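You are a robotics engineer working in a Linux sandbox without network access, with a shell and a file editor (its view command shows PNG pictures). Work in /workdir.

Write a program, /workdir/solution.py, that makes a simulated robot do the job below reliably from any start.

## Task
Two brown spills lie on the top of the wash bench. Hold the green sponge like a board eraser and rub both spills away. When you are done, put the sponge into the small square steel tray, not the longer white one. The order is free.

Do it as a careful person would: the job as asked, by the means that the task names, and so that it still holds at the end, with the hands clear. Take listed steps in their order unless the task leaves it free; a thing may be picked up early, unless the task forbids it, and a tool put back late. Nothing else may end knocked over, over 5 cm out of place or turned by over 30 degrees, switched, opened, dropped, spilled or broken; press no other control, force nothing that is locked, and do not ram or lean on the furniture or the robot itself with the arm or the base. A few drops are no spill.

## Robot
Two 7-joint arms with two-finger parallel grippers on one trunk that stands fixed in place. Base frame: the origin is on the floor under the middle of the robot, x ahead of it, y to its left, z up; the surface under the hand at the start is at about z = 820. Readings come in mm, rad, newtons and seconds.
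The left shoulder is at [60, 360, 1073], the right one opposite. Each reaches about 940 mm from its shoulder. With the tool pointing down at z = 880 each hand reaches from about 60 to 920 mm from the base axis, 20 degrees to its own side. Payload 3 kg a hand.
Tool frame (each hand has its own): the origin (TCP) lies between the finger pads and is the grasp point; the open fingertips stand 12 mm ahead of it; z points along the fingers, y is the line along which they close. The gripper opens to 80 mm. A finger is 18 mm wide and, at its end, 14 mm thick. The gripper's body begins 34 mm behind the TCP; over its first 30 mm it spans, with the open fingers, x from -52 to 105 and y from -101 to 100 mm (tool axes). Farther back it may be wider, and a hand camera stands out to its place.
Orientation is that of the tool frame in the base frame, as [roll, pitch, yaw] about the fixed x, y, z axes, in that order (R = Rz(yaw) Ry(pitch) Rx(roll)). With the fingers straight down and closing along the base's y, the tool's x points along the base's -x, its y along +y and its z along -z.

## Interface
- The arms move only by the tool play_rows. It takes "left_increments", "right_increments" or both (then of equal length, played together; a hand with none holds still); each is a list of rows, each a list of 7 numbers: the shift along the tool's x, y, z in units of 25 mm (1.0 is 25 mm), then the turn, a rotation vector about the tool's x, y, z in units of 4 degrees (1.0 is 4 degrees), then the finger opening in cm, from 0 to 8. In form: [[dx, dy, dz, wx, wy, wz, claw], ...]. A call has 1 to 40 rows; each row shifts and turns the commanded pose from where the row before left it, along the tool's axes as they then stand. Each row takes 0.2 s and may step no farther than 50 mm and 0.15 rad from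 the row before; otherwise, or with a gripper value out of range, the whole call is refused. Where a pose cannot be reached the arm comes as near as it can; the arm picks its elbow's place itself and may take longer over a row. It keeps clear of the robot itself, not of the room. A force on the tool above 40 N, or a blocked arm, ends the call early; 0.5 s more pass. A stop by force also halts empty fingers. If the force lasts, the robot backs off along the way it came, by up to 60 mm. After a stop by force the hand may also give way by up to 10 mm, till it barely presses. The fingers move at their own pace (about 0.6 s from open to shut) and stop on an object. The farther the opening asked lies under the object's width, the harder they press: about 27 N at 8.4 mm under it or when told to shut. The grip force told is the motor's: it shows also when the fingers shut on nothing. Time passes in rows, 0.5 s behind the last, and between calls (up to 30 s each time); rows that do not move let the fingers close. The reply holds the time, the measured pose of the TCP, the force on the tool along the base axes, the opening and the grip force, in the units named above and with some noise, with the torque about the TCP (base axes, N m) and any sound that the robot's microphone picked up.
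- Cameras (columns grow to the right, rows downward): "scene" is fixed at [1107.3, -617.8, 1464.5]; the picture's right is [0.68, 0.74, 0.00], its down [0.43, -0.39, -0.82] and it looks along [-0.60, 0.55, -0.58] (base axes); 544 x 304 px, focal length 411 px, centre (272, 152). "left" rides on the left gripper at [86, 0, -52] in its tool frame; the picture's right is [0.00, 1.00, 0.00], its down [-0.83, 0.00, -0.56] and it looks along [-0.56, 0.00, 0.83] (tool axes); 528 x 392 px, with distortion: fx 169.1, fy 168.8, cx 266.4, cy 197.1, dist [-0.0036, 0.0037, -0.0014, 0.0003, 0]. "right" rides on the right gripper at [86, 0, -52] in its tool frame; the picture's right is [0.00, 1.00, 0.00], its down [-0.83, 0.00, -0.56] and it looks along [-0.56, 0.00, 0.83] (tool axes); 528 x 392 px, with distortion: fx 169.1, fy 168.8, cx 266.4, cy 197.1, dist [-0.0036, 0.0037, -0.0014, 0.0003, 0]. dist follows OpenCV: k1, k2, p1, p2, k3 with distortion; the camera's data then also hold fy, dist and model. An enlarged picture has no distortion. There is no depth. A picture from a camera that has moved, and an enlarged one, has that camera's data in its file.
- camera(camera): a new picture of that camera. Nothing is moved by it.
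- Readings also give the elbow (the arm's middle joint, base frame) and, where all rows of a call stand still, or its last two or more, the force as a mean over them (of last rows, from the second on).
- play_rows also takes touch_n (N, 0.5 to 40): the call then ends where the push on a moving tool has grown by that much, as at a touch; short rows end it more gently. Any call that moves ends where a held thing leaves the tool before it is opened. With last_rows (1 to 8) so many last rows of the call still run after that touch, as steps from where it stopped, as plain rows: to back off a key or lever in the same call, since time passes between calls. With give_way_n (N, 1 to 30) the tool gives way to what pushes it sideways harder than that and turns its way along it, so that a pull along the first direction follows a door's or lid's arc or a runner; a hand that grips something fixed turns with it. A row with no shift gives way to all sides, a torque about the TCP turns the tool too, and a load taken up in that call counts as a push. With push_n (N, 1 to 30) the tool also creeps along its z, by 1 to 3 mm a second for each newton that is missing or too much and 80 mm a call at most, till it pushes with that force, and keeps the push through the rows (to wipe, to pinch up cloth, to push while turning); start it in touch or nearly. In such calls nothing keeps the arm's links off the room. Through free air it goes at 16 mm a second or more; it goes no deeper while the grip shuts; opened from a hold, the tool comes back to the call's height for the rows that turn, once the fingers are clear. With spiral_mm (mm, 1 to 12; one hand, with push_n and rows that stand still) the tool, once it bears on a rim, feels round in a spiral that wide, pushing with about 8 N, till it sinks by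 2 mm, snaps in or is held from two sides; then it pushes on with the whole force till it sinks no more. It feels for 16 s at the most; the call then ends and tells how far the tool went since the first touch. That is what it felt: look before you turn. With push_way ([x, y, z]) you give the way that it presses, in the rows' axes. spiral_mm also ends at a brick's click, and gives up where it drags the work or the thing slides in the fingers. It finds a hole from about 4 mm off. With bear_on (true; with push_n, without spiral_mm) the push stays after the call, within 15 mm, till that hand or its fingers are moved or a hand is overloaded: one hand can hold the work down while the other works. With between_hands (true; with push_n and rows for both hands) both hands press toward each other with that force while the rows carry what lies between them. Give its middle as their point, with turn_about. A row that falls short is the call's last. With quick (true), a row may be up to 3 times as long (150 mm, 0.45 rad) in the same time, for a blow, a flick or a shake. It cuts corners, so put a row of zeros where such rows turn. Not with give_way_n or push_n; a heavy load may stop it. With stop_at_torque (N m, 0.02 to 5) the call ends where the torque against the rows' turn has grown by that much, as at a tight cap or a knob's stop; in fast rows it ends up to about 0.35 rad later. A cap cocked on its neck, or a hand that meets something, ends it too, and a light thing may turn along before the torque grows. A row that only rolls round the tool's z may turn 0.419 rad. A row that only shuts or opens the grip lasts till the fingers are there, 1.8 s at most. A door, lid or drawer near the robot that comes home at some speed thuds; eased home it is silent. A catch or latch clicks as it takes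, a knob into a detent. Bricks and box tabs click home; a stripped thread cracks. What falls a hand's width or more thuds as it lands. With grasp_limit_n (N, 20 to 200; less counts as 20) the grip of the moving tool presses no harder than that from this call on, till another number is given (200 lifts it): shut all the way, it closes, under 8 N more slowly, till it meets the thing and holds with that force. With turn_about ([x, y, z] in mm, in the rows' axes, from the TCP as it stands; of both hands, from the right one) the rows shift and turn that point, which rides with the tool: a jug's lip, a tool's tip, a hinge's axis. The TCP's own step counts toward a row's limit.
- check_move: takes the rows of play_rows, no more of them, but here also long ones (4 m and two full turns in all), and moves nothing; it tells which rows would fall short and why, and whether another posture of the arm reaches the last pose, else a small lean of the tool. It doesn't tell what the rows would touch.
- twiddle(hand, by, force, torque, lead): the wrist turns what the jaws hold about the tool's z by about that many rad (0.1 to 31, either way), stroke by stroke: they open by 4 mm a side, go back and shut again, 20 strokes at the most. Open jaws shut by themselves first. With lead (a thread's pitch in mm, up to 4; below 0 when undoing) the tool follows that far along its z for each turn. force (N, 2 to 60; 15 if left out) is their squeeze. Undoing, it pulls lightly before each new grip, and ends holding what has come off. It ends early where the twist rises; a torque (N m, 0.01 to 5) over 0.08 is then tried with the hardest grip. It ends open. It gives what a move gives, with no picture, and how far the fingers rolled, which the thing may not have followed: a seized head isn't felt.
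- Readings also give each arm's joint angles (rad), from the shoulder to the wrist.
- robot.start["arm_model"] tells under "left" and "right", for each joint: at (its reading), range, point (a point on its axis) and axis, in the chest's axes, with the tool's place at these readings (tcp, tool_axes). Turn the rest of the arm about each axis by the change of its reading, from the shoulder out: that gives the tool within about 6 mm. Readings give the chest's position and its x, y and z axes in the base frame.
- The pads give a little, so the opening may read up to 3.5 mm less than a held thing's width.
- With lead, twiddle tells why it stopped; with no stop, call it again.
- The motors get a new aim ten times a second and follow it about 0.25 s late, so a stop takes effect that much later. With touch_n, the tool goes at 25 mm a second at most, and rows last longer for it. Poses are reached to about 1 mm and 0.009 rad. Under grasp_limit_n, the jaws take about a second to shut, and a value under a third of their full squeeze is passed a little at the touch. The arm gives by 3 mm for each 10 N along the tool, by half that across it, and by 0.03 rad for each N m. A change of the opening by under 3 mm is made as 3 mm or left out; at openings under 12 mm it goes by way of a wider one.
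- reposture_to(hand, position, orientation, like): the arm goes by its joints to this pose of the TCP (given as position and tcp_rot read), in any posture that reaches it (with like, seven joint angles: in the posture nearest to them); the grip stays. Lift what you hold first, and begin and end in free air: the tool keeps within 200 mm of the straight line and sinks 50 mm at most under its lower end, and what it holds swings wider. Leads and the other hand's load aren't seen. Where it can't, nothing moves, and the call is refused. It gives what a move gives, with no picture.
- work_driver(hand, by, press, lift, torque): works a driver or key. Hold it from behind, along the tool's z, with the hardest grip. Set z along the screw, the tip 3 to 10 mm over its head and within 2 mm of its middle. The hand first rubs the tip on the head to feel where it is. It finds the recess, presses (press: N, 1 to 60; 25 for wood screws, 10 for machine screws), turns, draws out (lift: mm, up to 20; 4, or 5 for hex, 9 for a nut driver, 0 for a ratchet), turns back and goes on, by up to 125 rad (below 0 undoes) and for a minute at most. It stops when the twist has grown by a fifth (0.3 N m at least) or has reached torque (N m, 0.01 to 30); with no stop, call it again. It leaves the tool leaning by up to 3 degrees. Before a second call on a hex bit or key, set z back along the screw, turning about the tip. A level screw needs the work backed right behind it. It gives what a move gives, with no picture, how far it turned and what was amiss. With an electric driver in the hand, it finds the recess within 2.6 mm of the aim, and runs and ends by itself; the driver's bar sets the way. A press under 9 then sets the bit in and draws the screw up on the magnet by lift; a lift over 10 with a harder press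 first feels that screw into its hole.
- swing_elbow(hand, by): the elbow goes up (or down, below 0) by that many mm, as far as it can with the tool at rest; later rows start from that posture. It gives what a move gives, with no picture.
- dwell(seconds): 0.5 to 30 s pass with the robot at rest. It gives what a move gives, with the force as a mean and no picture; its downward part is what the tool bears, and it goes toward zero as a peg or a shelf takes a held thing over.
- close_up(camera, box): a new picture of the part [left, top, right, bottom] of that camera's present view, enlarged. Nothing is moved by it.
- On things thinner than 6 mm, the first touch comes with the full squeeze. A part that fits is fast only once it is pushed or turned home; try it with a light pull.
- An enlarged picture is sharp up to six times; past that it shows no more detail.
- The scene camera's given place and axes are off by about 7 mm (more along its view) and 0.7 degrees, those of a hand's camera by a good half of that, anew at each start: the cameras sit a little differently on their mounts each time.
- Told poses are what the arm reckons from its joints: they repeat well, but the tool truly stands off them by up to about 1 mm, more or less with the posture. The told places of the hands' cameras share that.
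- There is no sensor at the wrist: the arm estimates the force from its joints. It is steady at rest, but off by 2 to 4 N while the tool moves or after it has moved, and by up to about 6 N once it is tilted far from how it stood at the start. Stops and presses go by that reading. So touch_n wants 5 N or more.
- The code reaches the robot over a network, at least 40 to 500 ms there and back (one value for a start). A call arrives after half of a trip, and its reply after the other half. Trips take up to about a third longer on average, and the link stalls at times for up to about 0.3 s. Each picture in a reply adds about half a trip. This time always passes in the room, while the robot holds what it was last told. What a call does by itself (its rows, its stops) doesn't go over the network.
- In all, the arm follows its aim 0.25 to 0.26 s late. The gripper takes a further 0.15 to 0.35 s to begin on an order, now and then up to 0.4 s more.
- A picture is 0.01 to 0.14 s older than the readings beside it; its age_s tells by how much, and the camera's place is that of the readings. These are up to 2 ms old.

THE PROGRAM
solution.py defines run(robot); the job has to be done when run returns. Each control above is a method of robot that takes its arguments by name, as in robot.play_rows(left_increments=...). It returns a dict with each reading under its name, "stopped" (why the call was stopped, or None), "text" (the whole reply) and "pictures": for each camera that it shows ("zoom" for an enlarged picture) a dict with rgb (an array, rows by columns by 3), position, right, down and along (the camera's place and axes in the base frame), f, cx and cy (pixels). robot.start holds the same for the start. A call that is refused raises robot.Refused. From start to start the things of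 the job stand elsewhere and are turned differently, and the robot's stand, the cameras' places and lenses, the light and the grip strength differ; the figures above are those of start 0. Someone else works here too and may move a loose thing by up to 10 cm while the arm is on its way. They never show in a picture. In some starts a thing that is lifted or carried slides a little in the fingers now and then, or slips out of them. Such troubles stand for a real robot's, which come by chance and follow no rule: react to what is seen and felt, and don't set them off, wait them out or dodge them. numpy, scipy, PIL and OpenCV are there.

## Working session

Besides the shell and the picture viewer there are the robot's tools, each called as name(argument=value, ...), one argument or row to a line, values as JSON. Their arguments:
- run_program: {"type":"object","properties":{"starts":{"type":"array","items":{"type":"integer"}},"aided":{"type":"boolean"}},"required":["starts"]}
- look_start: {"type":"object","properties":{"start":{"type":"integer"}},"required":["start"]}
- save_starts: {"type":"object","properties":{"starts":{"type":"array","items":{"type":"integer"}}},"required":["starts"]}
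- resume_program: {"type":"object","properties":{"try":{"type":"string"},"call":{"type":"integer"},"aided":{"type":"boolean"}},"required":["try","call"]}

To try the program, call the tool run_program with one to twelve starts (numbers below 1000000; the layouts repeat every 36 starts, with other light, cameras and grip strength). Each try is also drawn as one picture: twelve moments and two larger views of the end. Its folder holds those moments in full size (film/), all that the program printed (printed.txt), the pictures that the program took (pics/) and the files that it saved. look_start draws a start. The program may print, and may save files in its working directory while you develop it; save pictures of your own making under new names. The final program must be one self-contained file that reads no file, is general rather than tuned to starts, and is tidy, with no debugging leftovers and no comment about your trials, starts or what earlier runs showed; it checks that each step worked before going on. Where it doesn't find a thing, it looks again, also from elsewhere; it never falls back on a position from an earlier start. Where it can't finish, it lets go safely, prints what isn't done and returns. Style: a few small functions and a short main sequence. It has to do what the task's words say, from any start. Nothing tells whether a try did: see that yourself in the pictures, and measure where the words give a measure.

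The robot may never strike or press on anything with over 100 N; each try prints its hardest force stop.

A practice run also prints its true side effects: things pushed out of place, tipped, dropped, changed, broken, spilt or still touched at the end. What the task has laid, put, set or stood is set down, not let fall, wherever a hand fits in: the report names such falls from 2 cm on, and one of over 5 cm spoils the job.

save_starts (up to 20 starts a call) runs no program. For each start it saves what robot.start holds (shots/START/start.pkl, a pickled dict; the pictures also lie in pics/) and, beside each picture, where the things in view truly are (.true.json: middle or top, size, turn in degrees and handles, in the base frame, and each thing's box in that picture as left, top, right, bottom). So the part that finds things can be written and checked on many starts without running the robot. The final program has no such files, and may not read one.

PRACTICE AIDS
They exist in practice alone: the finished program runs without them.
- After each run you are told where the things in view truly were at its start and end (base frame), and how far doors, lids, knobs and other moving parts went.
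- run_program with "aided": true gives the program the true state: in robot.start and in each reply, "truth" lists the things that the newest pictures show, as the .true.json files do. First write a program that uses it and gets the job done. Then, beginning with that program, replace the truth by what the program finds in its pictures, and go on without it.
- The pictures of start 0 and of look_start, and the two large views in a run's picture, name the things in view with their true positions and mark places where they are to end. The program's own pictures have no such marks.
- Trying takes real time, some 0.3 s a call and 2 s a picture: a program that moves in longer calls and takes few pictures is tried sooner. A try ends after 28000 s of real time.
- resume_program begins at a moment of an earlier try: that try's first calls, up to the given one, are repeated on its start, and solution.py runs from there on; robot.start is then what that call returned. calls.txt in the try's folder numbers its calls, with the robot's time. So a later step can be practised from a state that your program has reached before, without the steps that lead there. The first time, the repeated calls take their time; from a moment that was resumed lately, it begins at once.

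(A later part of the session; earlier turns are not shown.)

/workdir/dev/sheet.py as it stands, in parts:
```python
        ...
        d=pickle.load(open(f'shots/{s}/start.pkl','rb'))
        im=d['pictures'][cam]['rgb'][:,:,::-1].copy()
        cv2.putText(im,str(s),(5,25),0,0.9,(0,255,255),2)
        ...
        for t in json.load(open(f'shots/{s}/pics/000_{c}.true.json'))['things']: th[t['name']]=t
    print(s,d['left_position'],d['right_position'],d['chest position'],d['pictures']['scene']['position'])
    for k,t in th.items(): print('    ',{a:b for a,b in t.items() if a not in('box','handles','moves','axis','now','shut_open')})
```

View /workdir/dev/sheet_scene_0.png

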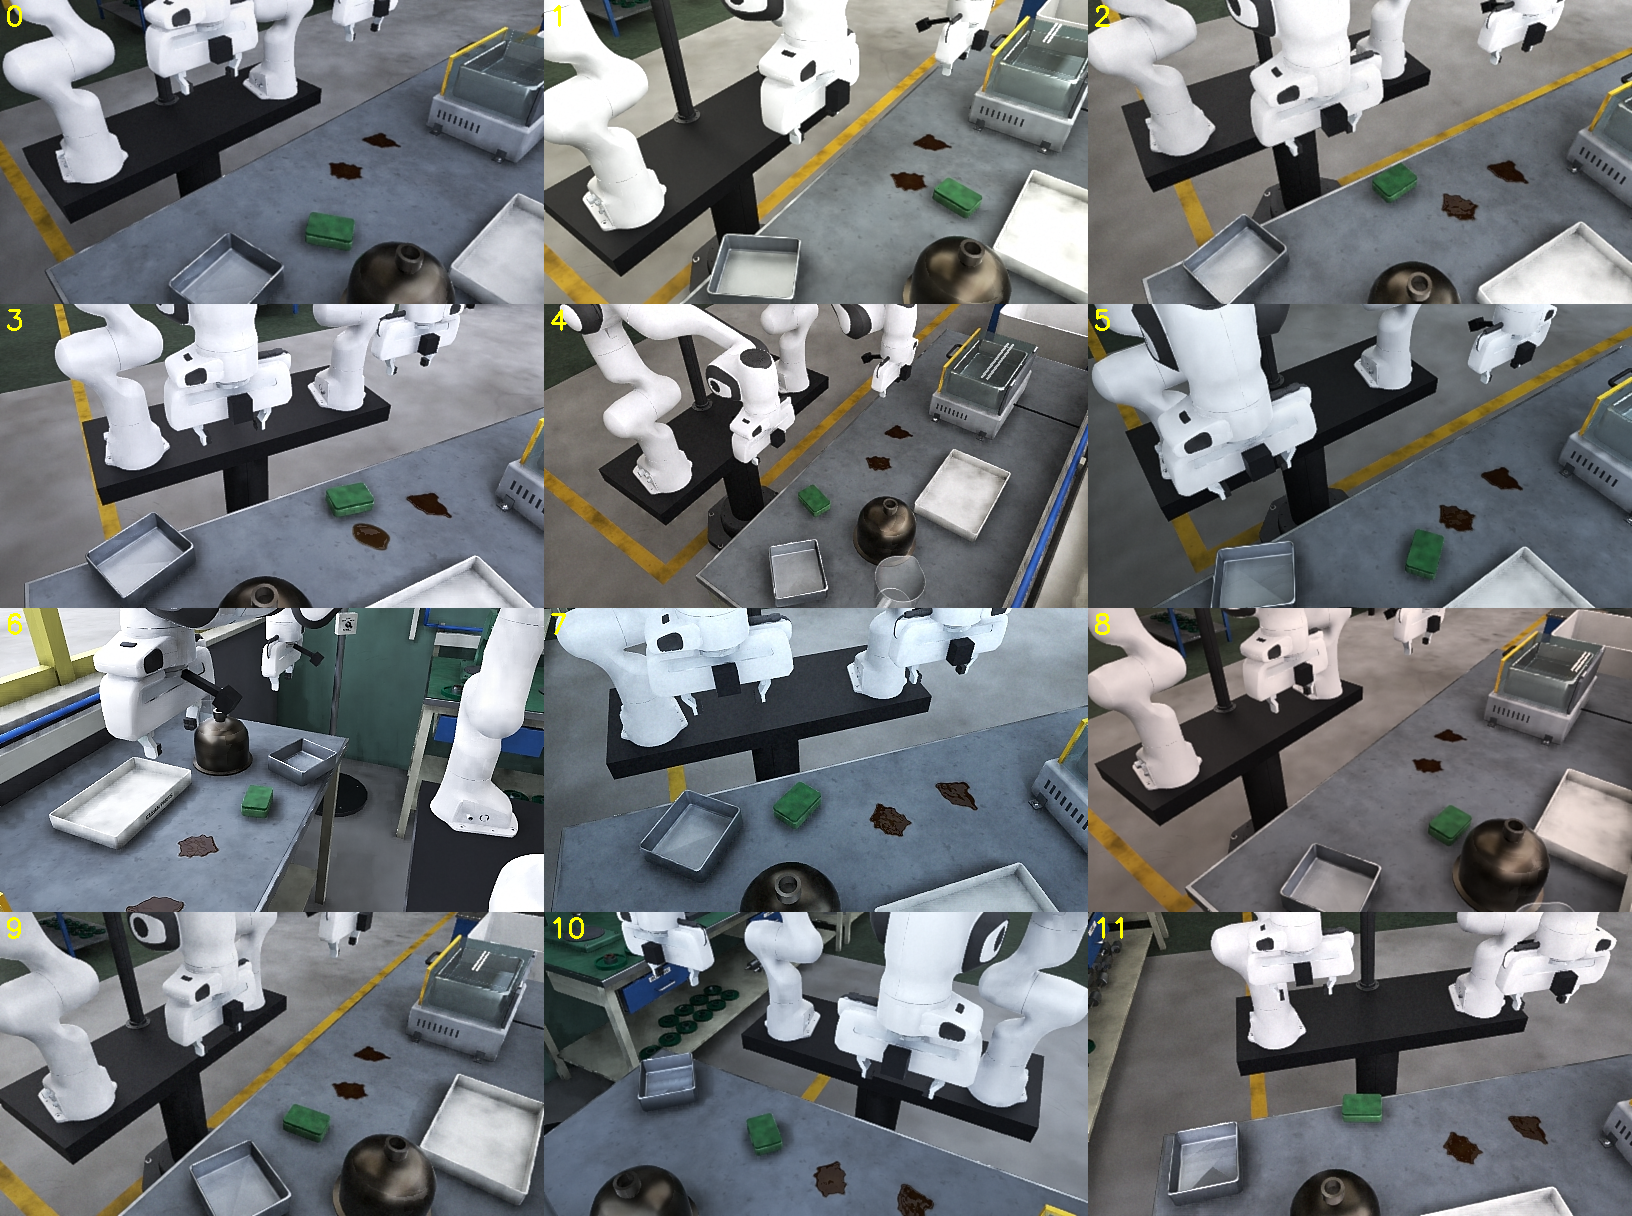

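View /workdir/dev/sheet_right_0.png

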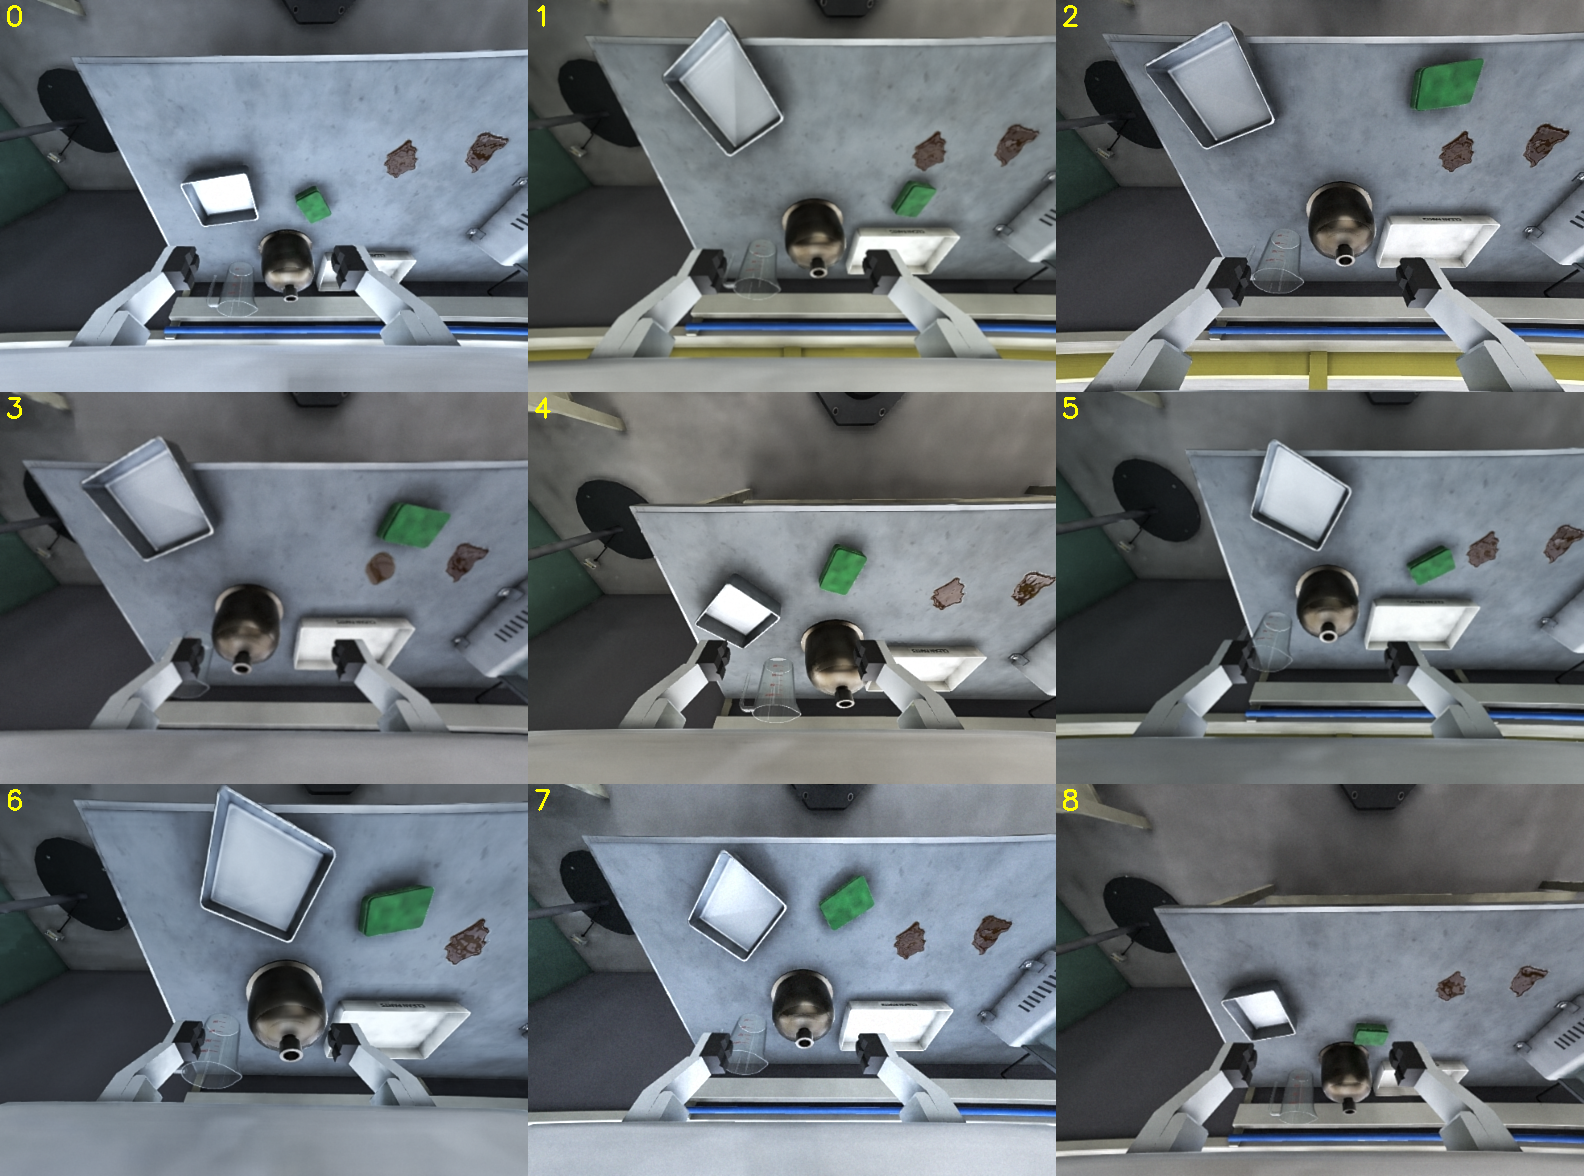

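View /workdir/dev/sheet_right_9.png

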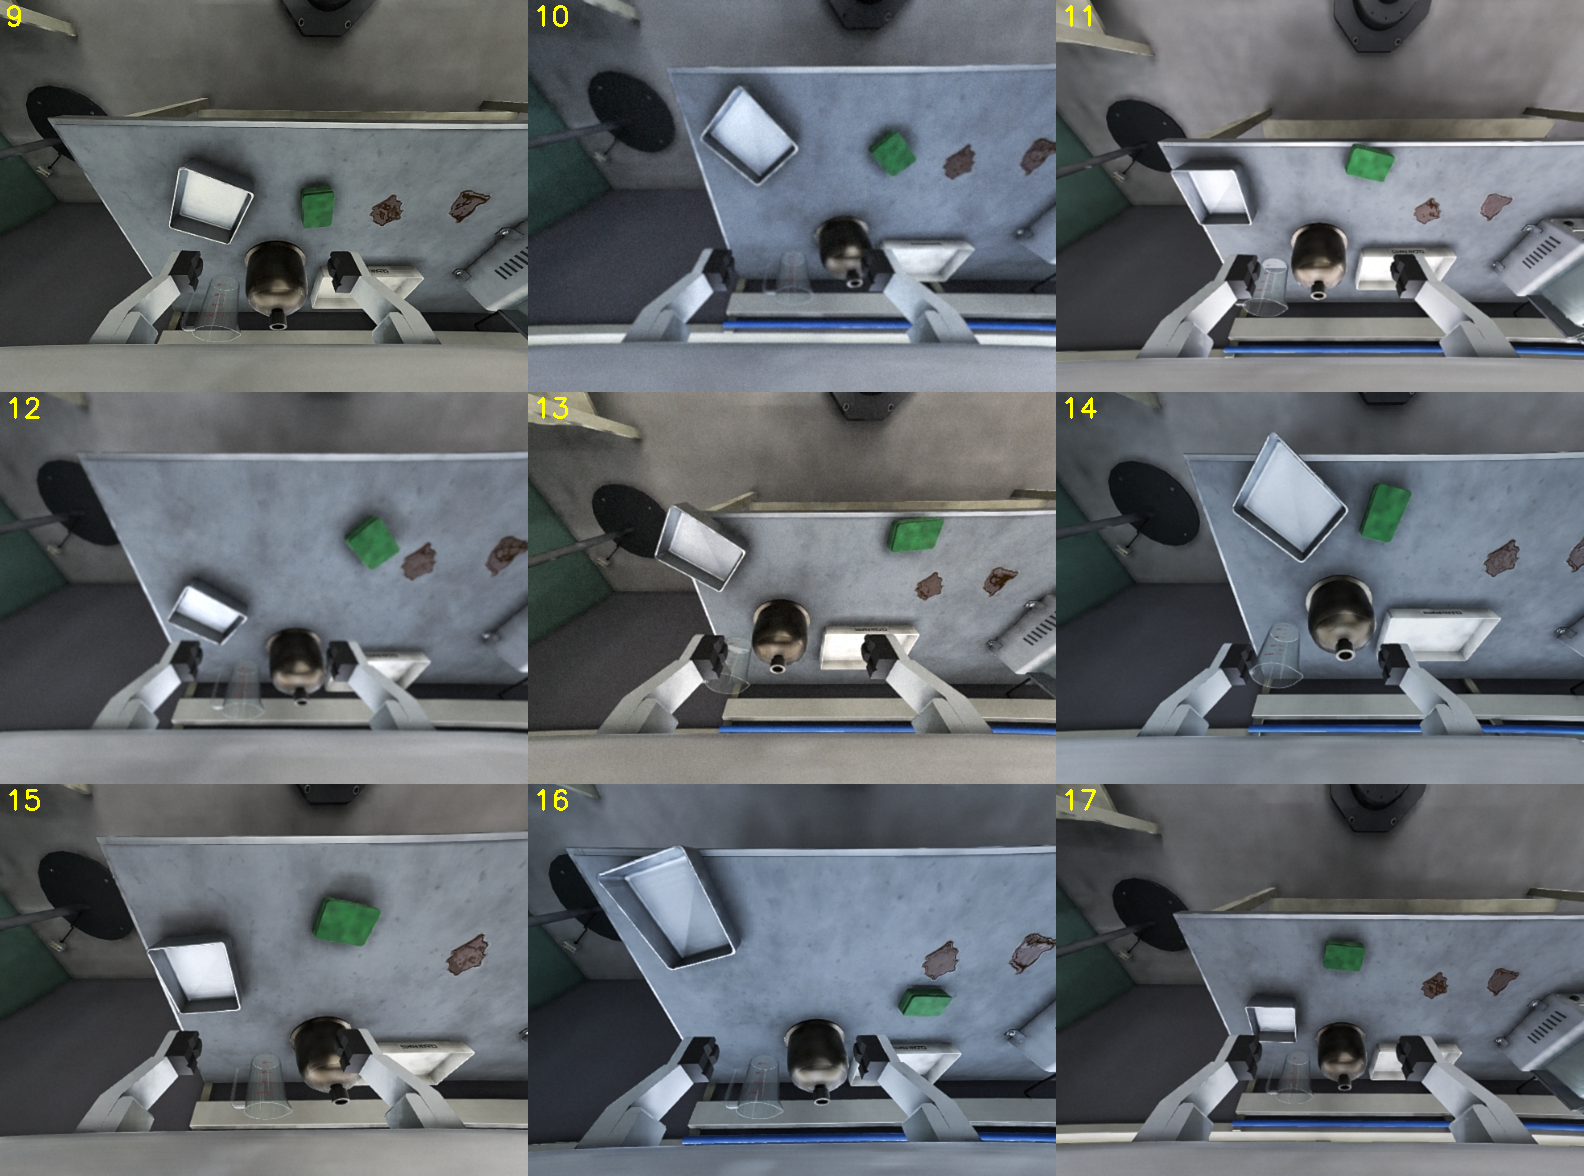

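View /workdir/dev/sheet_right_18.png

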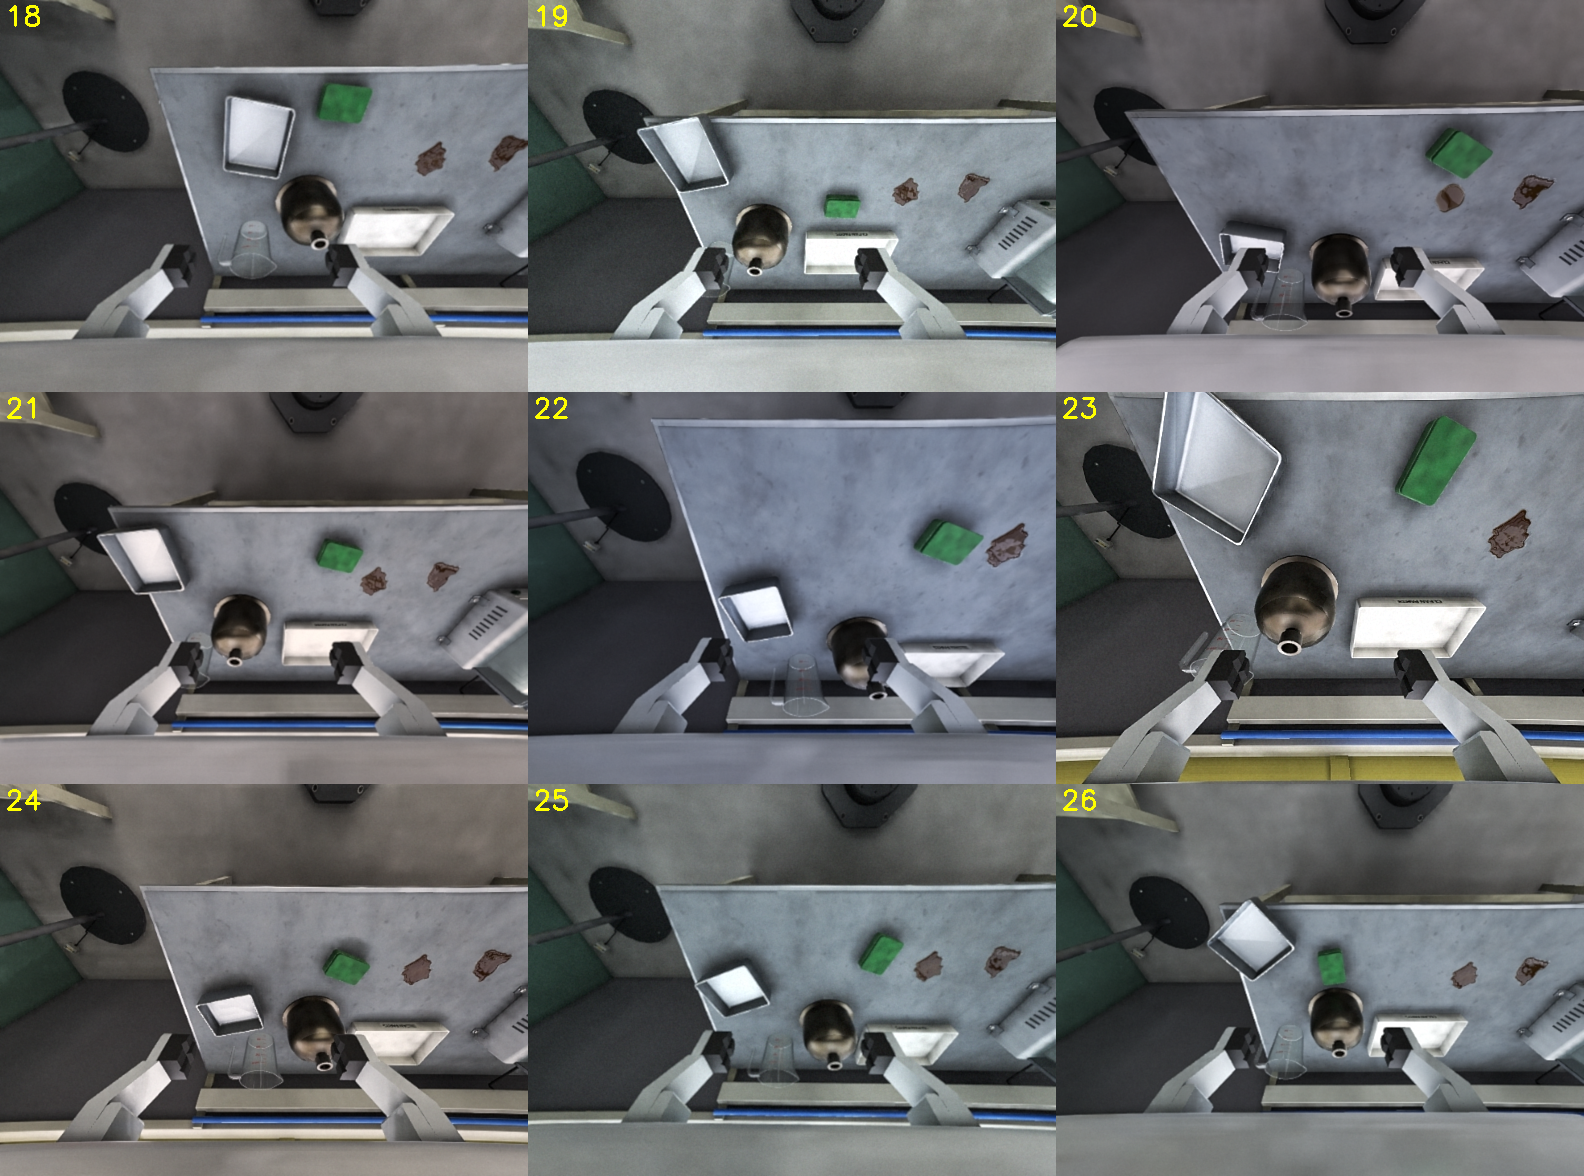

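View /workdir/dev/sheet_right_27.png

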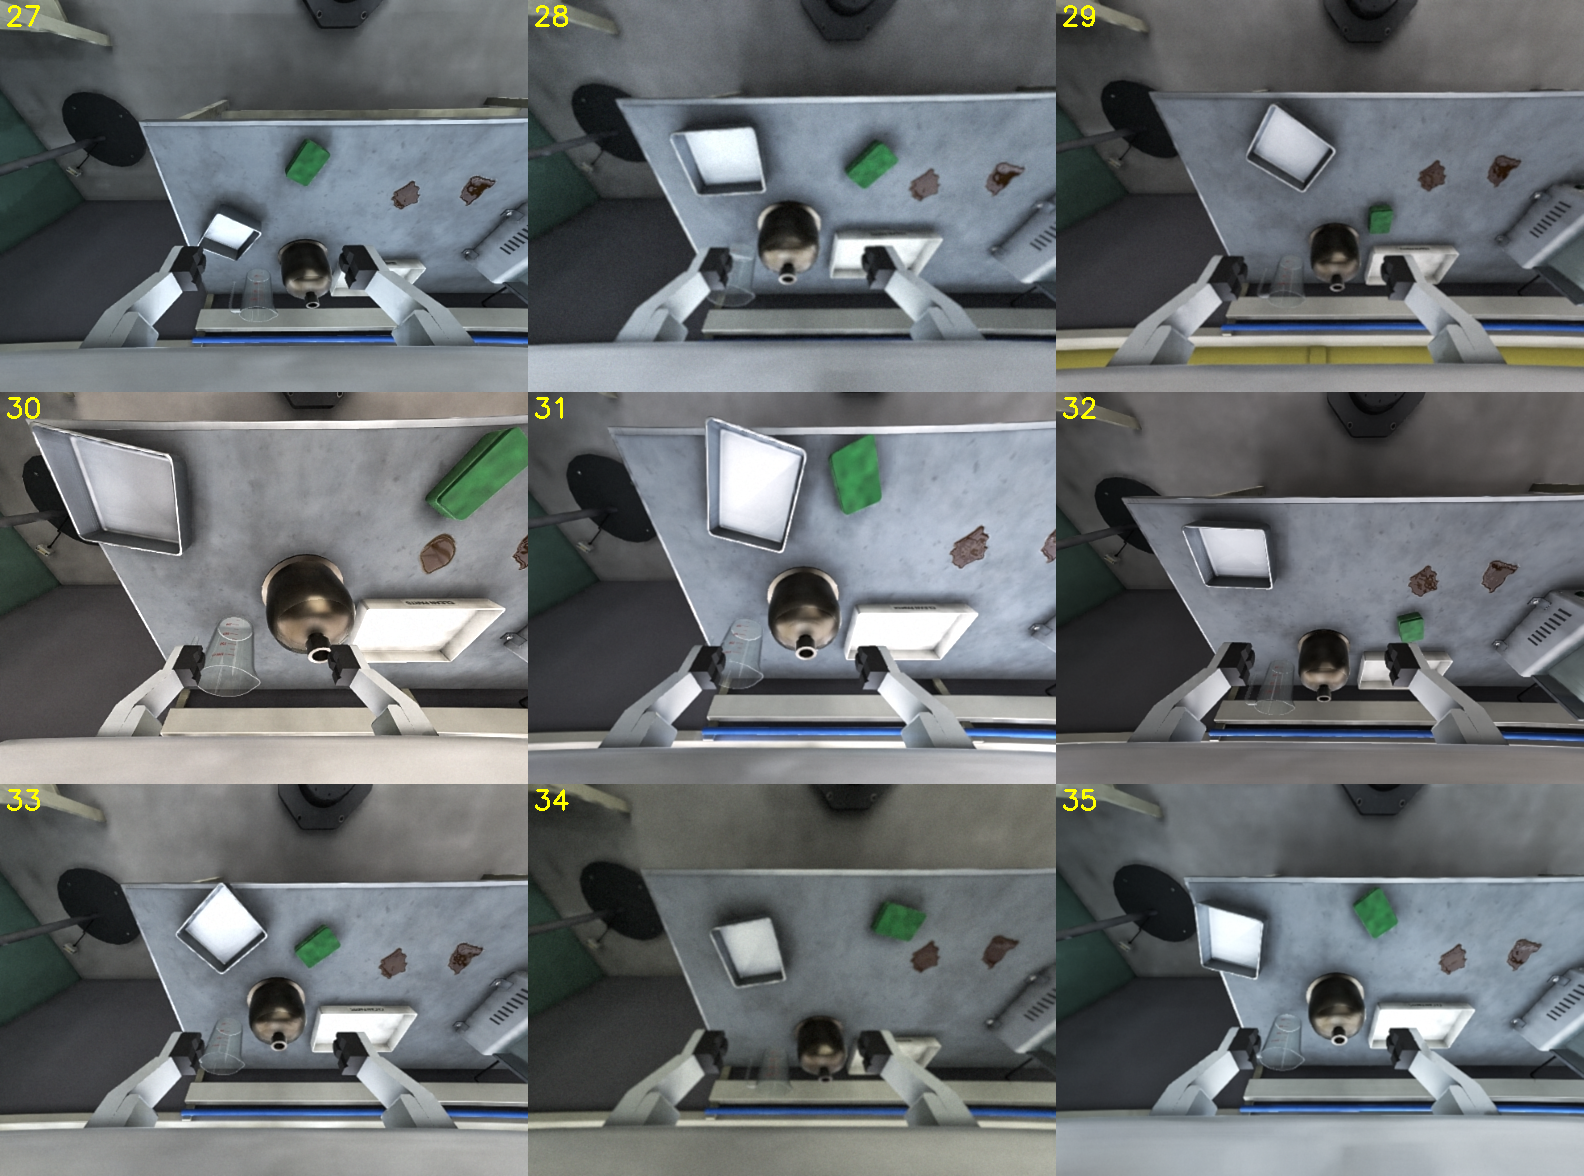

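```bash
cd /workdir; cat > dev/common.py <<'E'
import pickle,cv2,numpy as np,json
def load(s): return pickle.load(open(f'/workdir/shots/{s}/start.pkl','rb'))
def truth(s):
    th={}
    for c in ('scene','left','right'):
        for t in json.load(open(f'/workdir/shots/{s}/pics/000_{c}.true.json'))['things']: th[t['name']]=t
    return th
def project(p,P):
    d=np.asarray(P,float)-p['position']
    z=d@p['along']; zz=np.maximum(z,1e-3)
    x=d@p['right']/zz; y=d@p['down']/zz
    if p.get('dist') is not None:
        k1,k2,p1,p2,k3=p['dist']; r2=np.minimum(x*x+y*y,6)
        k=1+r2*(k1+r2*(k2+r2*k3))
        x,y=x*k+2*p1*x*y+p2*(r2+2*x*x), y*k+p1*(r2+2*y*y)+2*p2*x*y
    return np.stack([p['f']*x+p['cx'],p.get('fy',p['f'])*y+p['cy']],-1)
def ortho(p,z,x0=380,x1=1100,y0=-750,y1=550,res=2.):
    X,Y=np.meshgrid(np.arange(x0,x1,res),np.arange(y0,y1,res),indexing='ij')
    uv=project(p,np.stack([X,Y,np.full_like(X,z)],-1)).astype(np.float32)
    return cv2.remap(p['rgb'],uv[...,0],uv[...,1],cv2.INTER_LINEAR)
E
cat > dev/o.py <<'E'
import sys; sys.path.insert(0,'dev')
from common import *
ims=[]
for s in (0,8,12,16,17,24,26,29,32):
    d=load(s); row=[]
    for c in ('right','left','scene'):
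        im=ortho(d['pictures'][c],820,res=2.5)[:,:,::-1].copy()
        for x in range(400,1100,100): cv2.line(im,(0,int((x-380)/2.5)),(8,int((x-380)/2.5)),(0,255,255)); cv2.putText(im,str(x),(10,int((x-380)/2.5)+4),0,.35,(0,255,255))
        for y in range(-700,550,100): cv2.line(im,(int((y+750)/2.5),0),(int((y+750)/2.5),8),(0,255,255)); cv2.putText(im,str(y),(int((y+750)/2.5)-14,18),0,.3,(0,255,255))
        cv2.putText(im,str(s),(40,45),0,.8,(0,0,255),2)
        row.append(im)
    ims.append(np.hstack(row))
cv2.imwrite('dev/o1.png',np.vstack(ims[:4])); cv2.imwrite('dev/o2.png',np.vstack(ims[4:]))
for s in range(36):
    d=load(s); p=d['pictures']['right']
    print(s,p['rgb'].shape,p['f'],np.round(p['position']-d['right_position'],1),p['along'],p['dist'],d['right_grip_width'])
E
python3 dev/o.py
```

```text
0 (392, 528, 3) 169.1 [-85.6  -0.4  51.5] [ 5.617e-01 -6.000e-04 -8.273e-01] [-0.0036  0.0037 -0.0014  0.0003  0.    ] 79.9
1 (392, 528, 3) 169.1 [-86.1  -0.9  51.3] [ 5.615e-01  3.000e-04 -8.275e-01] [-0.0036  0.0037 -0.0014  0.0003  0.    ] 79.9
2 (392, 528, 3) 169.1 [-87.8  -0.4  51.4] [ 0.5616 -0.0015 -0.8275] [-0.0036  0.0037 -0.0014  0.0003  0.    ] 80.0
3 (392, 528, 3) 169.1 [-87.3   0.1  51.4] [ 0.5625 -0.002  -0.8268] [-0.0036  0.0037 -0.0014  0.0003  0.    ] 80.0
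4 (392, 528, 3) 169.1 [-85.4   0.4  51.5] [ 0.561   0.0011 -0.8279] [-0.0036  0.0037 -0.0014  0.0003  0.    ] 80.1
5 (392, 528, 3) 169.1 [-86.8   1.3  51.3] [ 0.5611 -0.     -0.8277] [-0.0036  0.0037 -0.0014  0.0003  0.    ] 79.9
6 (392, 528, 3) 169.1 [-85.2  -0.5  51.4] [ 5.628e-01  5.000e-04 -8.266e-01] [-0.0036  0.0037 -0.0014  0.0003  0.    ] 80.0
7 (392, 528, 3) 169.1 [-85.5  -0.1  51.3] [ 0.5646 -0.0013 -0.8254] [-0.0036  0.0037 -0.0014  0.0003  0.    ] 79.9
8 (392, 528, 3) 169.1 [-86.3  -1.1  51.2] [ 0.5625  0.0019 -0.8268] [-0.0036  0.0037 -0.0014  0.0003  0.    ] 79.9
9 (392, 528, 3) 169.1 [-87.4   0.3  51.5] [ 5.626e-01  1.000e-04 -8.268e-01] [-0.0036  0.0037 -0.0014  0.0003  0.    ] 80.0
10 (392, 528, 3) 169.1 [-87.2  -0.6  51.6] [ 0.5629 -0.0013 -0.8265] [-0.0036  0.0037 -0.0014  0.0003  0.    ] 79.9
11 (392, 528, 3) 169.1 [-85.9   0.6  51.8] [ 5.626e-01  2.000e-04 -8.268e-01] [-0.0036  0.0037 -0.0014  0.0003  0.    ] 79.9
12 (392, 528, 3) 169.1 [-86.9  -0.3  51.4] [ 0.5616  0.0014 -0.8274] [-0.0036  0.0037 -0.0014  0.0003  0.    ] 80.0
13 (392, 528, 3) 169.1 [-86.7  -0.3  51.4] [ 0.5618  0.0018 -0.8273] [-0.0036  0.0037 -0.0014  0.0003  0.    ] 80.0
14 (392, 528, 3) 169.1 [-85.2  -0.1  51.5] [ 5.615e-01  5.000e-04 -8.275e-01] [-0.0036  0.0037 -0.0014  0.0003  0.    ] 79.9
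15 (392, 528, 3) 169.1 [-85.9  -0.9  51.2] [ 5.624e-01 -7.000e-04 -8.268e-01] [-0.0036  0.0037 -0.0014  0.0003  0.    ] 79.9
16 (392, 528, 3) 169.1 [-86.    0.6  51.6] [ 0.5639  0.0013 -0.8258] [-0.0036  0.0037 -0.0014  0.0003  0.    ] 79.9
17 (392, 528, 3) 169.1 [-85.4   0.2  51.6] [ 5.621e-01 -4.000e-04 -8.271e-01] [-0.0036  0.0037 -0.0014  0.0003  0.    ] 80.2
18 (392, 528, 3) 169.1 [-87.    0.4  51.5] [ 5.638e-01  5.000e-04 -8.259e-01] [-0.0036  0.0037 -0.0014  0.0003  0.    ] 79.9
19 (392, 528, 3) 169.1 [-85.7   0.8  51.3] [ 5.632e-01 -8.000e-04 -8.264e-01] [-0.0036  0.0037 -0.0014  0.0003  0.    ] 80.0
20 (392, 528, 3) 169.1 [-86.2   0.8  51.6] [ 0.5622 -0.001  -0.8271] [-0.0036  0.0037 -0.0014  0.0003  0.    ] 80.0
21 (392, 528, 3) 169.1 [-85.4   0.3  50.9] [ 0.5659 -0.0011 -0.8244] [-0.0036  0.0037 -0.0014  0.0003  0.    ] 80.0
22 (392, 528, 3) 169.1 [-86.   -0.4  51.1] [ 0.5633 -0.0028 -0.8262] [-0.0036  0.0037 -0.0014  0.0003  0.    ] 80.1
23 (392, 528, 3) 169.1 [-86.4  -0.7  51.1] [ 5.617e-01 -1.000e-04 -8.273e-01] [-0.0036  0.0037 -0.0014  0.0003  0.    ] 80.0
24 (392, 528, 3) 169.1 [-85.4  -0.3  51.4] [ 5.620e-01  7.000e-04 -8.271e-01] [-0.0036  0.0037 -0.0014  0.0003  0.    ] 80.2
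25 (392, 528, 3) 169.1 [-85.6  -0.2  51. ] [ 0.5617  0.0022 -0.8273] [-0.0036  0.0037 -0.0014  0.0003  0.    ] 79.9
26 (392, 528, 3) 169.1 [-86.9   0.4  51.5] [ 0.5626  0.0018 -0.8267] [-0.0036  0.0037 -0.0014  0.0003  0.    ] 79.9
27 (392, 528, 3) 169.1 [-85.5  -0.9  51.4] [ 5.627e-01  7.000e-04 -8.267e-01] [-0.0036  0.0037 -0.0014  0.0003  0.    ] 80.0
28 (392, 528, 3) 169.1 [-85.5   0.1  51.6] [ 0.562  -0.0009 -0.8271] [-0.0036  0.0037 -0.0014  0.0003  0.    ] 80.0
29 (392, 528, 3) 169.1 [-87.1   0.9  51.5] [ 5.627e-01 -2.000e-04 -8.267e-01] [-0.0036  0.0037 -0.0014  0.0003  0.    ] 79.9
30 (392, 528, 3) 169.1 [-86.2  -1.1  51.3] [ 5.618e-01 -7.000e-04 -8.273e-01] [-0.0036  0.0037 -0.0014  0.0003  0.    ] 80.2
31 (392, 528, 3) 169.1 [-86.6  -1.   51.3] [ 0.5629  0.0017 -0.8265] [-0.0036  0.0037 -0.0014  0.0003  0.    ] 80.0
32 (392, 528, 3) 169.1 [-86.2   0.6  51.4] [ 5.609e-01  6.000e-04 -8.278e-01] [-0.0036  0.0037 -0.0014  0.0003  0.    ] 80.2
33 (392, 528, 3) 169.1 [-85.5   0.4  51.3] [ 5.622e-01 -4.000e-04 -8.270e-01] [-0.0036  0.0037 -0.0014  0.0003  0.    ] 80.1
34 (392, 528, 3) 169.1 [-85.9   0.5  51.6] [ 0.5619 -0.0011 -0.8272] [-0.0036  0.0037 -0.0014  0.0003  0.    ] 80.0
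35 (392, 528, 3) 169.1 [-86.6  -1.   51.4] [ 5.621e-01 -8.000e-04 -8.271e-01] [-0.0036  0.0037 -0.0014  0.0003  0.    ] 79.9
```

View /workdir/dev/o1.png

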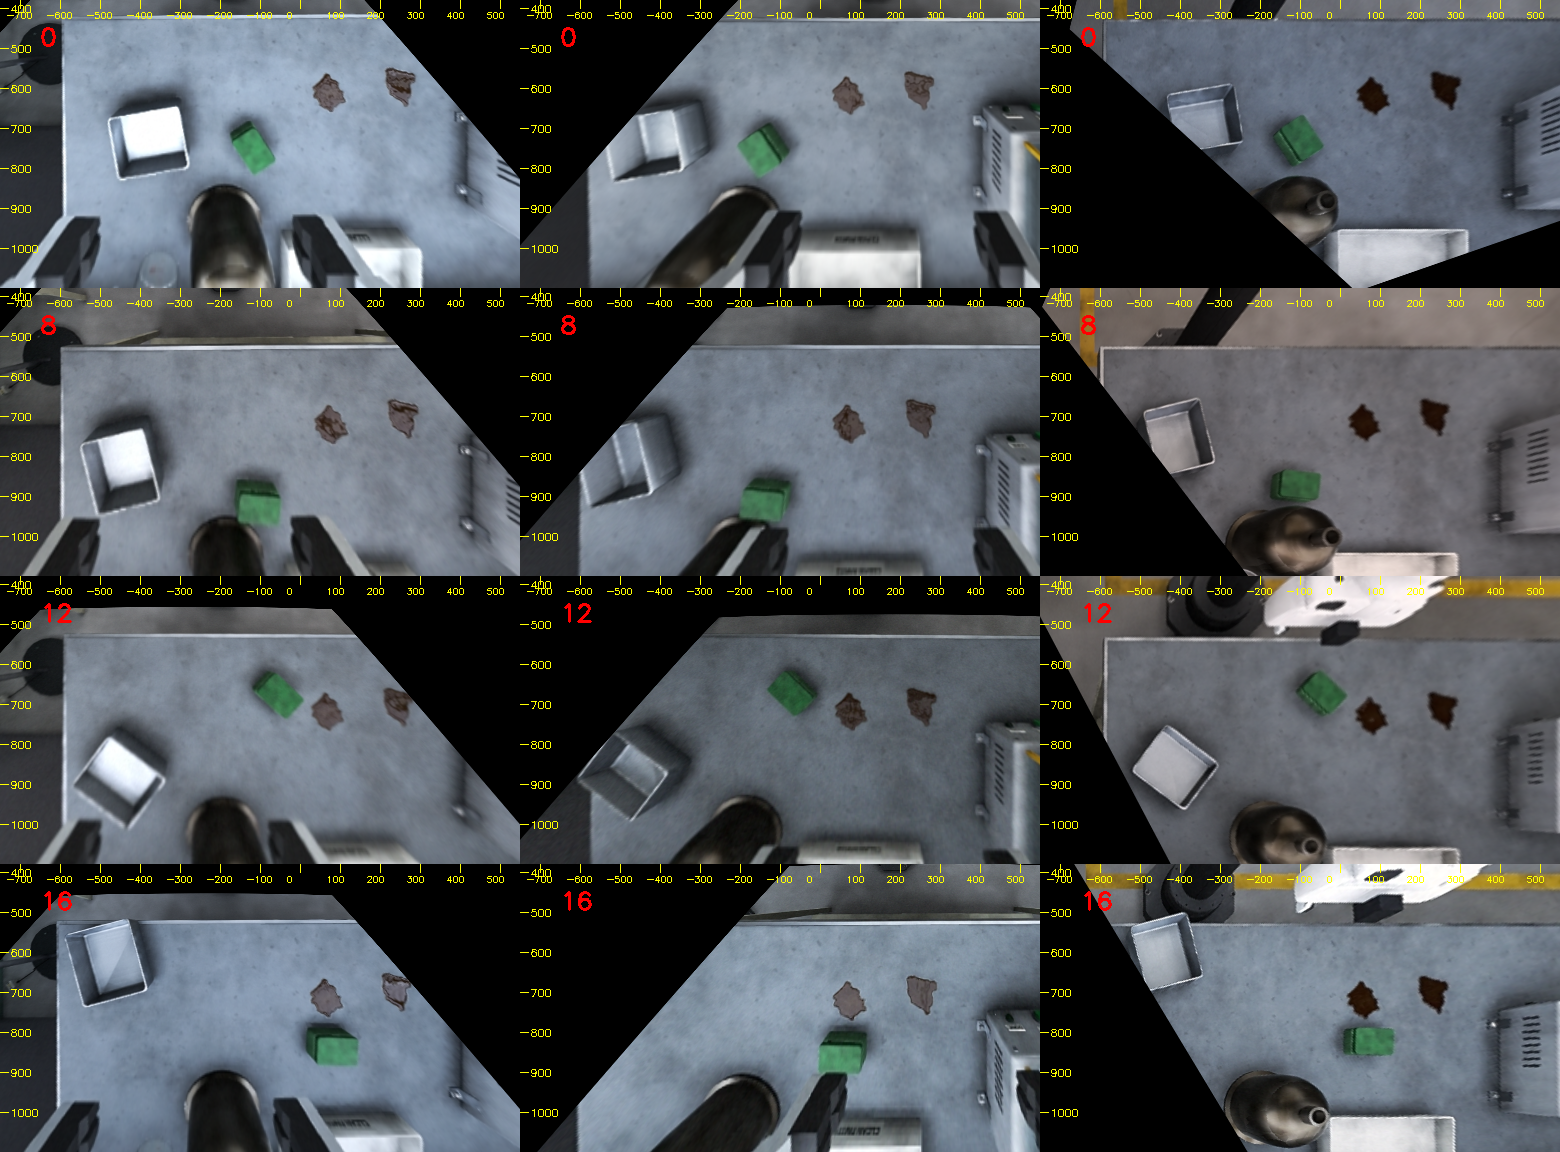

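```bash
cd /workdir; cat > dev/lib.py <<'E'
import numpy as np, cv2, pickle
from scipy.spatial.transform import Rotation as Rot
def down(yaw):
    return Rot.from_euler('z',yaw).as_matrix()@np.diag([-1.,1,-1])
class Arm:
    def __init__(s,robot,side):
        s.robot=robot; s.side=side; s.read(robot.start); s.claw=s.width/10
    def read(s,r):
        s.p=np.array(r[s.side+'_position'],float); s.R=Rot.from_euler('xyz',r[s.side+'_tcp_rot']).as_matrix()
        s.width=r[s.side+'_grip_width']; s.f=np.array(r[s.side+'_wrist_force']); s.last=r
    def rows(s,path,step=35,turn=.12):
        out=[]; p,R=s.p,s.R
        for q,Q in path:
            q=np.array(q,float); Q=R if Q is None else Q
            w=Rot.from_matrix(R.T@Q).as_rotvec()
            n=max(1,int(np.ceil(max(np.linalg.norm(q-p)/step,np.linalg.norm(w)/turn))))
            for i in range(n):
                Ri=R@Rot.from_rotvec(w*i/n).as_matrix()
                out.append([*(Ri.T@(q-p)/n/25),*(np.degrees(w)/n/4),s.claw])
            p,R=q,Q
        return [[float(v) for v in r] for r in out]
    def play(s,rows,tag='',**kw):
        for i in range(0,len(rows),40):
            r=s.robot.play_rows(**{s.side+'_increments':rows[i:i+40]},**kw); s.read(r)
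            k=s.side
            print(tag,k,'t',r['time_s'],r[k+'_position'],r[k+'_tcp_rot'],'F',r[k+'_wrist_force'],'T',r[k+'_torque'],'w',r[k+'_grip_width'],r[k+'_gripper_force'],'stop',r['stopped'],list(r.get('pictures',{})))
            if r['stopped']: break
        return r
    def go(s,p,R=None,step=35,tag='',**kw):
        print('   aim',np.round(p,1))
        return s.play(s.rows([(p,R)],step),tag,**kw)
    def grip(s,mm,n=4,**kw):
        s.claw=mm/10; return s.play([[0,0,0,0,0,0,s.claw]]*n,'grip',**kw)
def things(r): return {t['name']:t for t in r.get('truth',[])}
def sponge_truth(t):
    c=np.array(t['corners'])[:,:2]; e=[c[1]-c[0],c[2]-c[1]]; e=max(e,key=np.linalg.norm)
    a=np.arctan2(e[1],e[0]); return np.array(t['centre']),(a+np.pi/2)%np.pi-np.pi/2
E
cat dev/lib.py > solution.py; cat >> solution.py <<'E'
def run(robot):
    L,R=Arm(robot,'left'),Arm(robot,'right')
    print(robot.start['truth'])
    c,a=sponge_truth(things(robot.start)['sponge'])
    r=R.go([500,-350,1150]); print(r['text'])
    r=robot.check_move(right_increments=R.rows([([850,-150,845],None)],step=30)); print(r['text'], list(r))
    L.go([c[0],c[1],1000],down(a))
    r=robot.camera(camera='left'); print(r['text'],list(r['pictures']))
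    L.go([c[0],c[1],900])
    robot.camera(camera='left')
    r=robot.close_up(camera='scene',box=[310,160,400,220]); print(r['text'],{k:{a:(b.shape if a=='rgb' else b) for a,b in v.items()} for k,v in r['pictures'].items()})
    L.go([c[0],c[1],842],step=15)
    robot.camera(camera='left')
    L.grip(58); L.grip(54); L.grip(50); L.grip(44); L.grip(0)
    robot.camera(camera='left')
    robot.close_up(camera='scene',box=[310,160,400,220])
    L.go([c[0],c[1],920])
    L.go([560,200,920],down(0))
    L.go([640,200,920],down(0))
    robot.camera(camera='left')
    L.go([640,200,855],down(0))
    L.go([640,200,825],step=3,touch_n=6,tag='touch')
    r=robot.dwell(seconds=.5); print(r['text'])
    r=L.play([[0,0,0,0,0,0,L.claw]]*10,'push',push_n=10); print(r['text'])
    z=L.p[2]
    r=L.play(L.rows([([690,200,z],None),([590,200,z],None),([640,200,z],None)],step=12),'wipe',push_n=10); print(r['text'])
    L.go([640,200,900])
    L.go([560,200,1000])
    robot.camera(camera='left'); robot.camera(camera='scene')
E
```

```text
(no output)
```

run_program(
  starts=[3],
  aided=true,
)

```text
start 3: the program ran to its end; ended at 44 s after 29 calls; force stops 0; side effects: wash sponge is still touched; picture: runs/003_start3/film.png
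truly, at the start (base frame, mm): sponge middle [568.0, 33.0, 836.0]; drip tray middle [536.0, -430.0, 845.0], turned 111.0 degrees; smeared pump casing middle [800.0, -287.0, 904.0], turned 0.0 degrees; ultrasonic bath start button middle [683.0, 470.0, 850.0], slid to -0.0 (shut 0.0, open 5.0)
truly, at the end (base frame, mm): sponge middle [560.0, 199.0, 991.0]; drip tray middle [536.0, -430.0, 845.0], turned 111.0 degrees; ultrasonic bath start button middle [683.0, 470.0, 850.0], slid to -0.0 (shut 0.0, open 5.0); smeared pump casing middle [800.0, -287.0, 904.0], turned 0.0 degrees; ultrasonic bath lid middle [789.0, 550.0, 1003.0], turned to -0.0 degrees (shut 0.0, open 100.0); draining tray middle [920.0, 3.0, 840.0], turned -90.0 degrees
truly, parts that move: ultrasonic bath start button slides from 0 (shut) to 5 (open) mm: -0 at the start, -0 to -0 on the way, -0 at the end; ultrasonic bath lid turns from 0 (shut) to 100 (open) degrees: -0 at the start, -0 to -0 on the way, -0 at the end
5]
right_torque: [0.08, 0.11, -0.07]
right_grip_width: 80.0
right_gripper_force: 0.1
right_joint angles: [0.065, -0.374, -0.037, 2.258, -0.014, 1.257, 0.035]
right_elbow: [21.9, -364.9, 1397.0]
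chest position: [-0.1, -0.1, 1072.9]
chest axes: [[1.0, 0.0, 0.0001], [0.0, 1.0, 0.0], [-0.0001, 0.0, 1.0]]
push left t 35.2 [640.8, 200.1, 839.7] [-3.136, 0.006, 3.14] F [-1.3, 1.2, 9.3] T [0.0, -0.05, 0.0] w 22.1 22.9 stop None []
time_s: 35.2
left_position: [640.8, 200.1, 839.7]
left_tcp_rot: [-3.136, 0.006, 3.14]
left_wrist_force: [-1.3, 1.2, 9.3]
left_mean force: [-0.93, 1.07, 8.45]
left_torque: [0.0, -0.05, 0.0]
left_grip_width: 22.1
left_gripper_force: 22.9
left_joint angles: [0.105, 0.506, 0.164, 2.023, -0.131, 0.618, 0.353]
left_elbow: [281.9, 323.2, 1310.0]
right_position: [499.9, -350.1, 1149.8]
right_tcp_rot: [3.142, 0.0, -3.141]
right_wrist_force: [0.3, -0.5, -0.2]
right_mean force: [0.36, -0.5, -0.21]
right_torque: [0.09, 0.12, -0.07]
right_grip_width: 80.0
right_gripper_force: 0.1
right_joint angles: [0.065, -0.374, -0.037, 2.258, -0.014, 1.257, 0.035]
right_elbow: [21.9, -364.9, 1397.0]
left joints allow a turn about the tool's z of: [4.538, -2.443]
chest position: [-0.2, -0.2, 1072.9]
chest axes: [[1.0, 0.0, 0.0002], [0.0, 1.0, 0.0001], [-0.0002, -0.0001, 1.0]]
wipe left t 39.8 [638.4, 199.7, 837.9] [-3.136, 0.002, 3.138] F [-6.8, 0.2, 10.4] T [0.05, -0.18, 0.03] w 21.8 22.5 stop None []
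time_s: 39.8
left_position: [638.4, 199.7, 837.9]
left_tcp_rot: [-3.136, 0.002, 3.138]
left_wrist_force: [-6.8, 0.2, 10.4]
left_torque: [0.05, -0.18, 0.03]
left_grip_width: 21.8
left_gripper_force: 22.5
left_joint angles: [0.11, 0.504, 0.159, 2.028, -0.126, 0.614, 0.349]
left_elbow: [281.1, 322.1, 1310.0]
right_position: [499.7, -350.2, 1149.9]
right_tcp_rot: [3.142, 0.0, -3.141]
right_wrist_force: [0.6, -0.6, -0.1]
right_torque: [0.11, 0.13, -0.06]
right_grip_width: 80.0
right_gripper_force: 0.1
right_joint angles: [0.063, -0.374, -0.037, 2.26, -0.014, 1.255, 0.035]
right_elbow: [21.9, -364.9, 1397.0]
left joints allow a turn about the tool's z of: [4.538, -2.443]
chest position: [-0.3, -0.2, 1072.9]
chest axes: [[1.0, 0.0, 0.0003], [0.0, 1.0, 0.0001], [-0.0003, -0.0001, 1.0]]
   aim [640 200 900]
 left t 41.0 [640.7, 200.9, 895.9] [-3.138, 0.0, 3.14] F [-0.6, 0.5, -0.4] T [0.07, -0.12, -0.01] w 21.4 21.9 stop None []
   aim [ 560  200 1000]
 left t 42.7 [560.3, 199.3, 999.5] [-3.138, 0.002, 3.14] F [-0.8, -0.5, -0.8] T [0.04, -0.01, 0.04] w 21.4 21.6 stop None []
```

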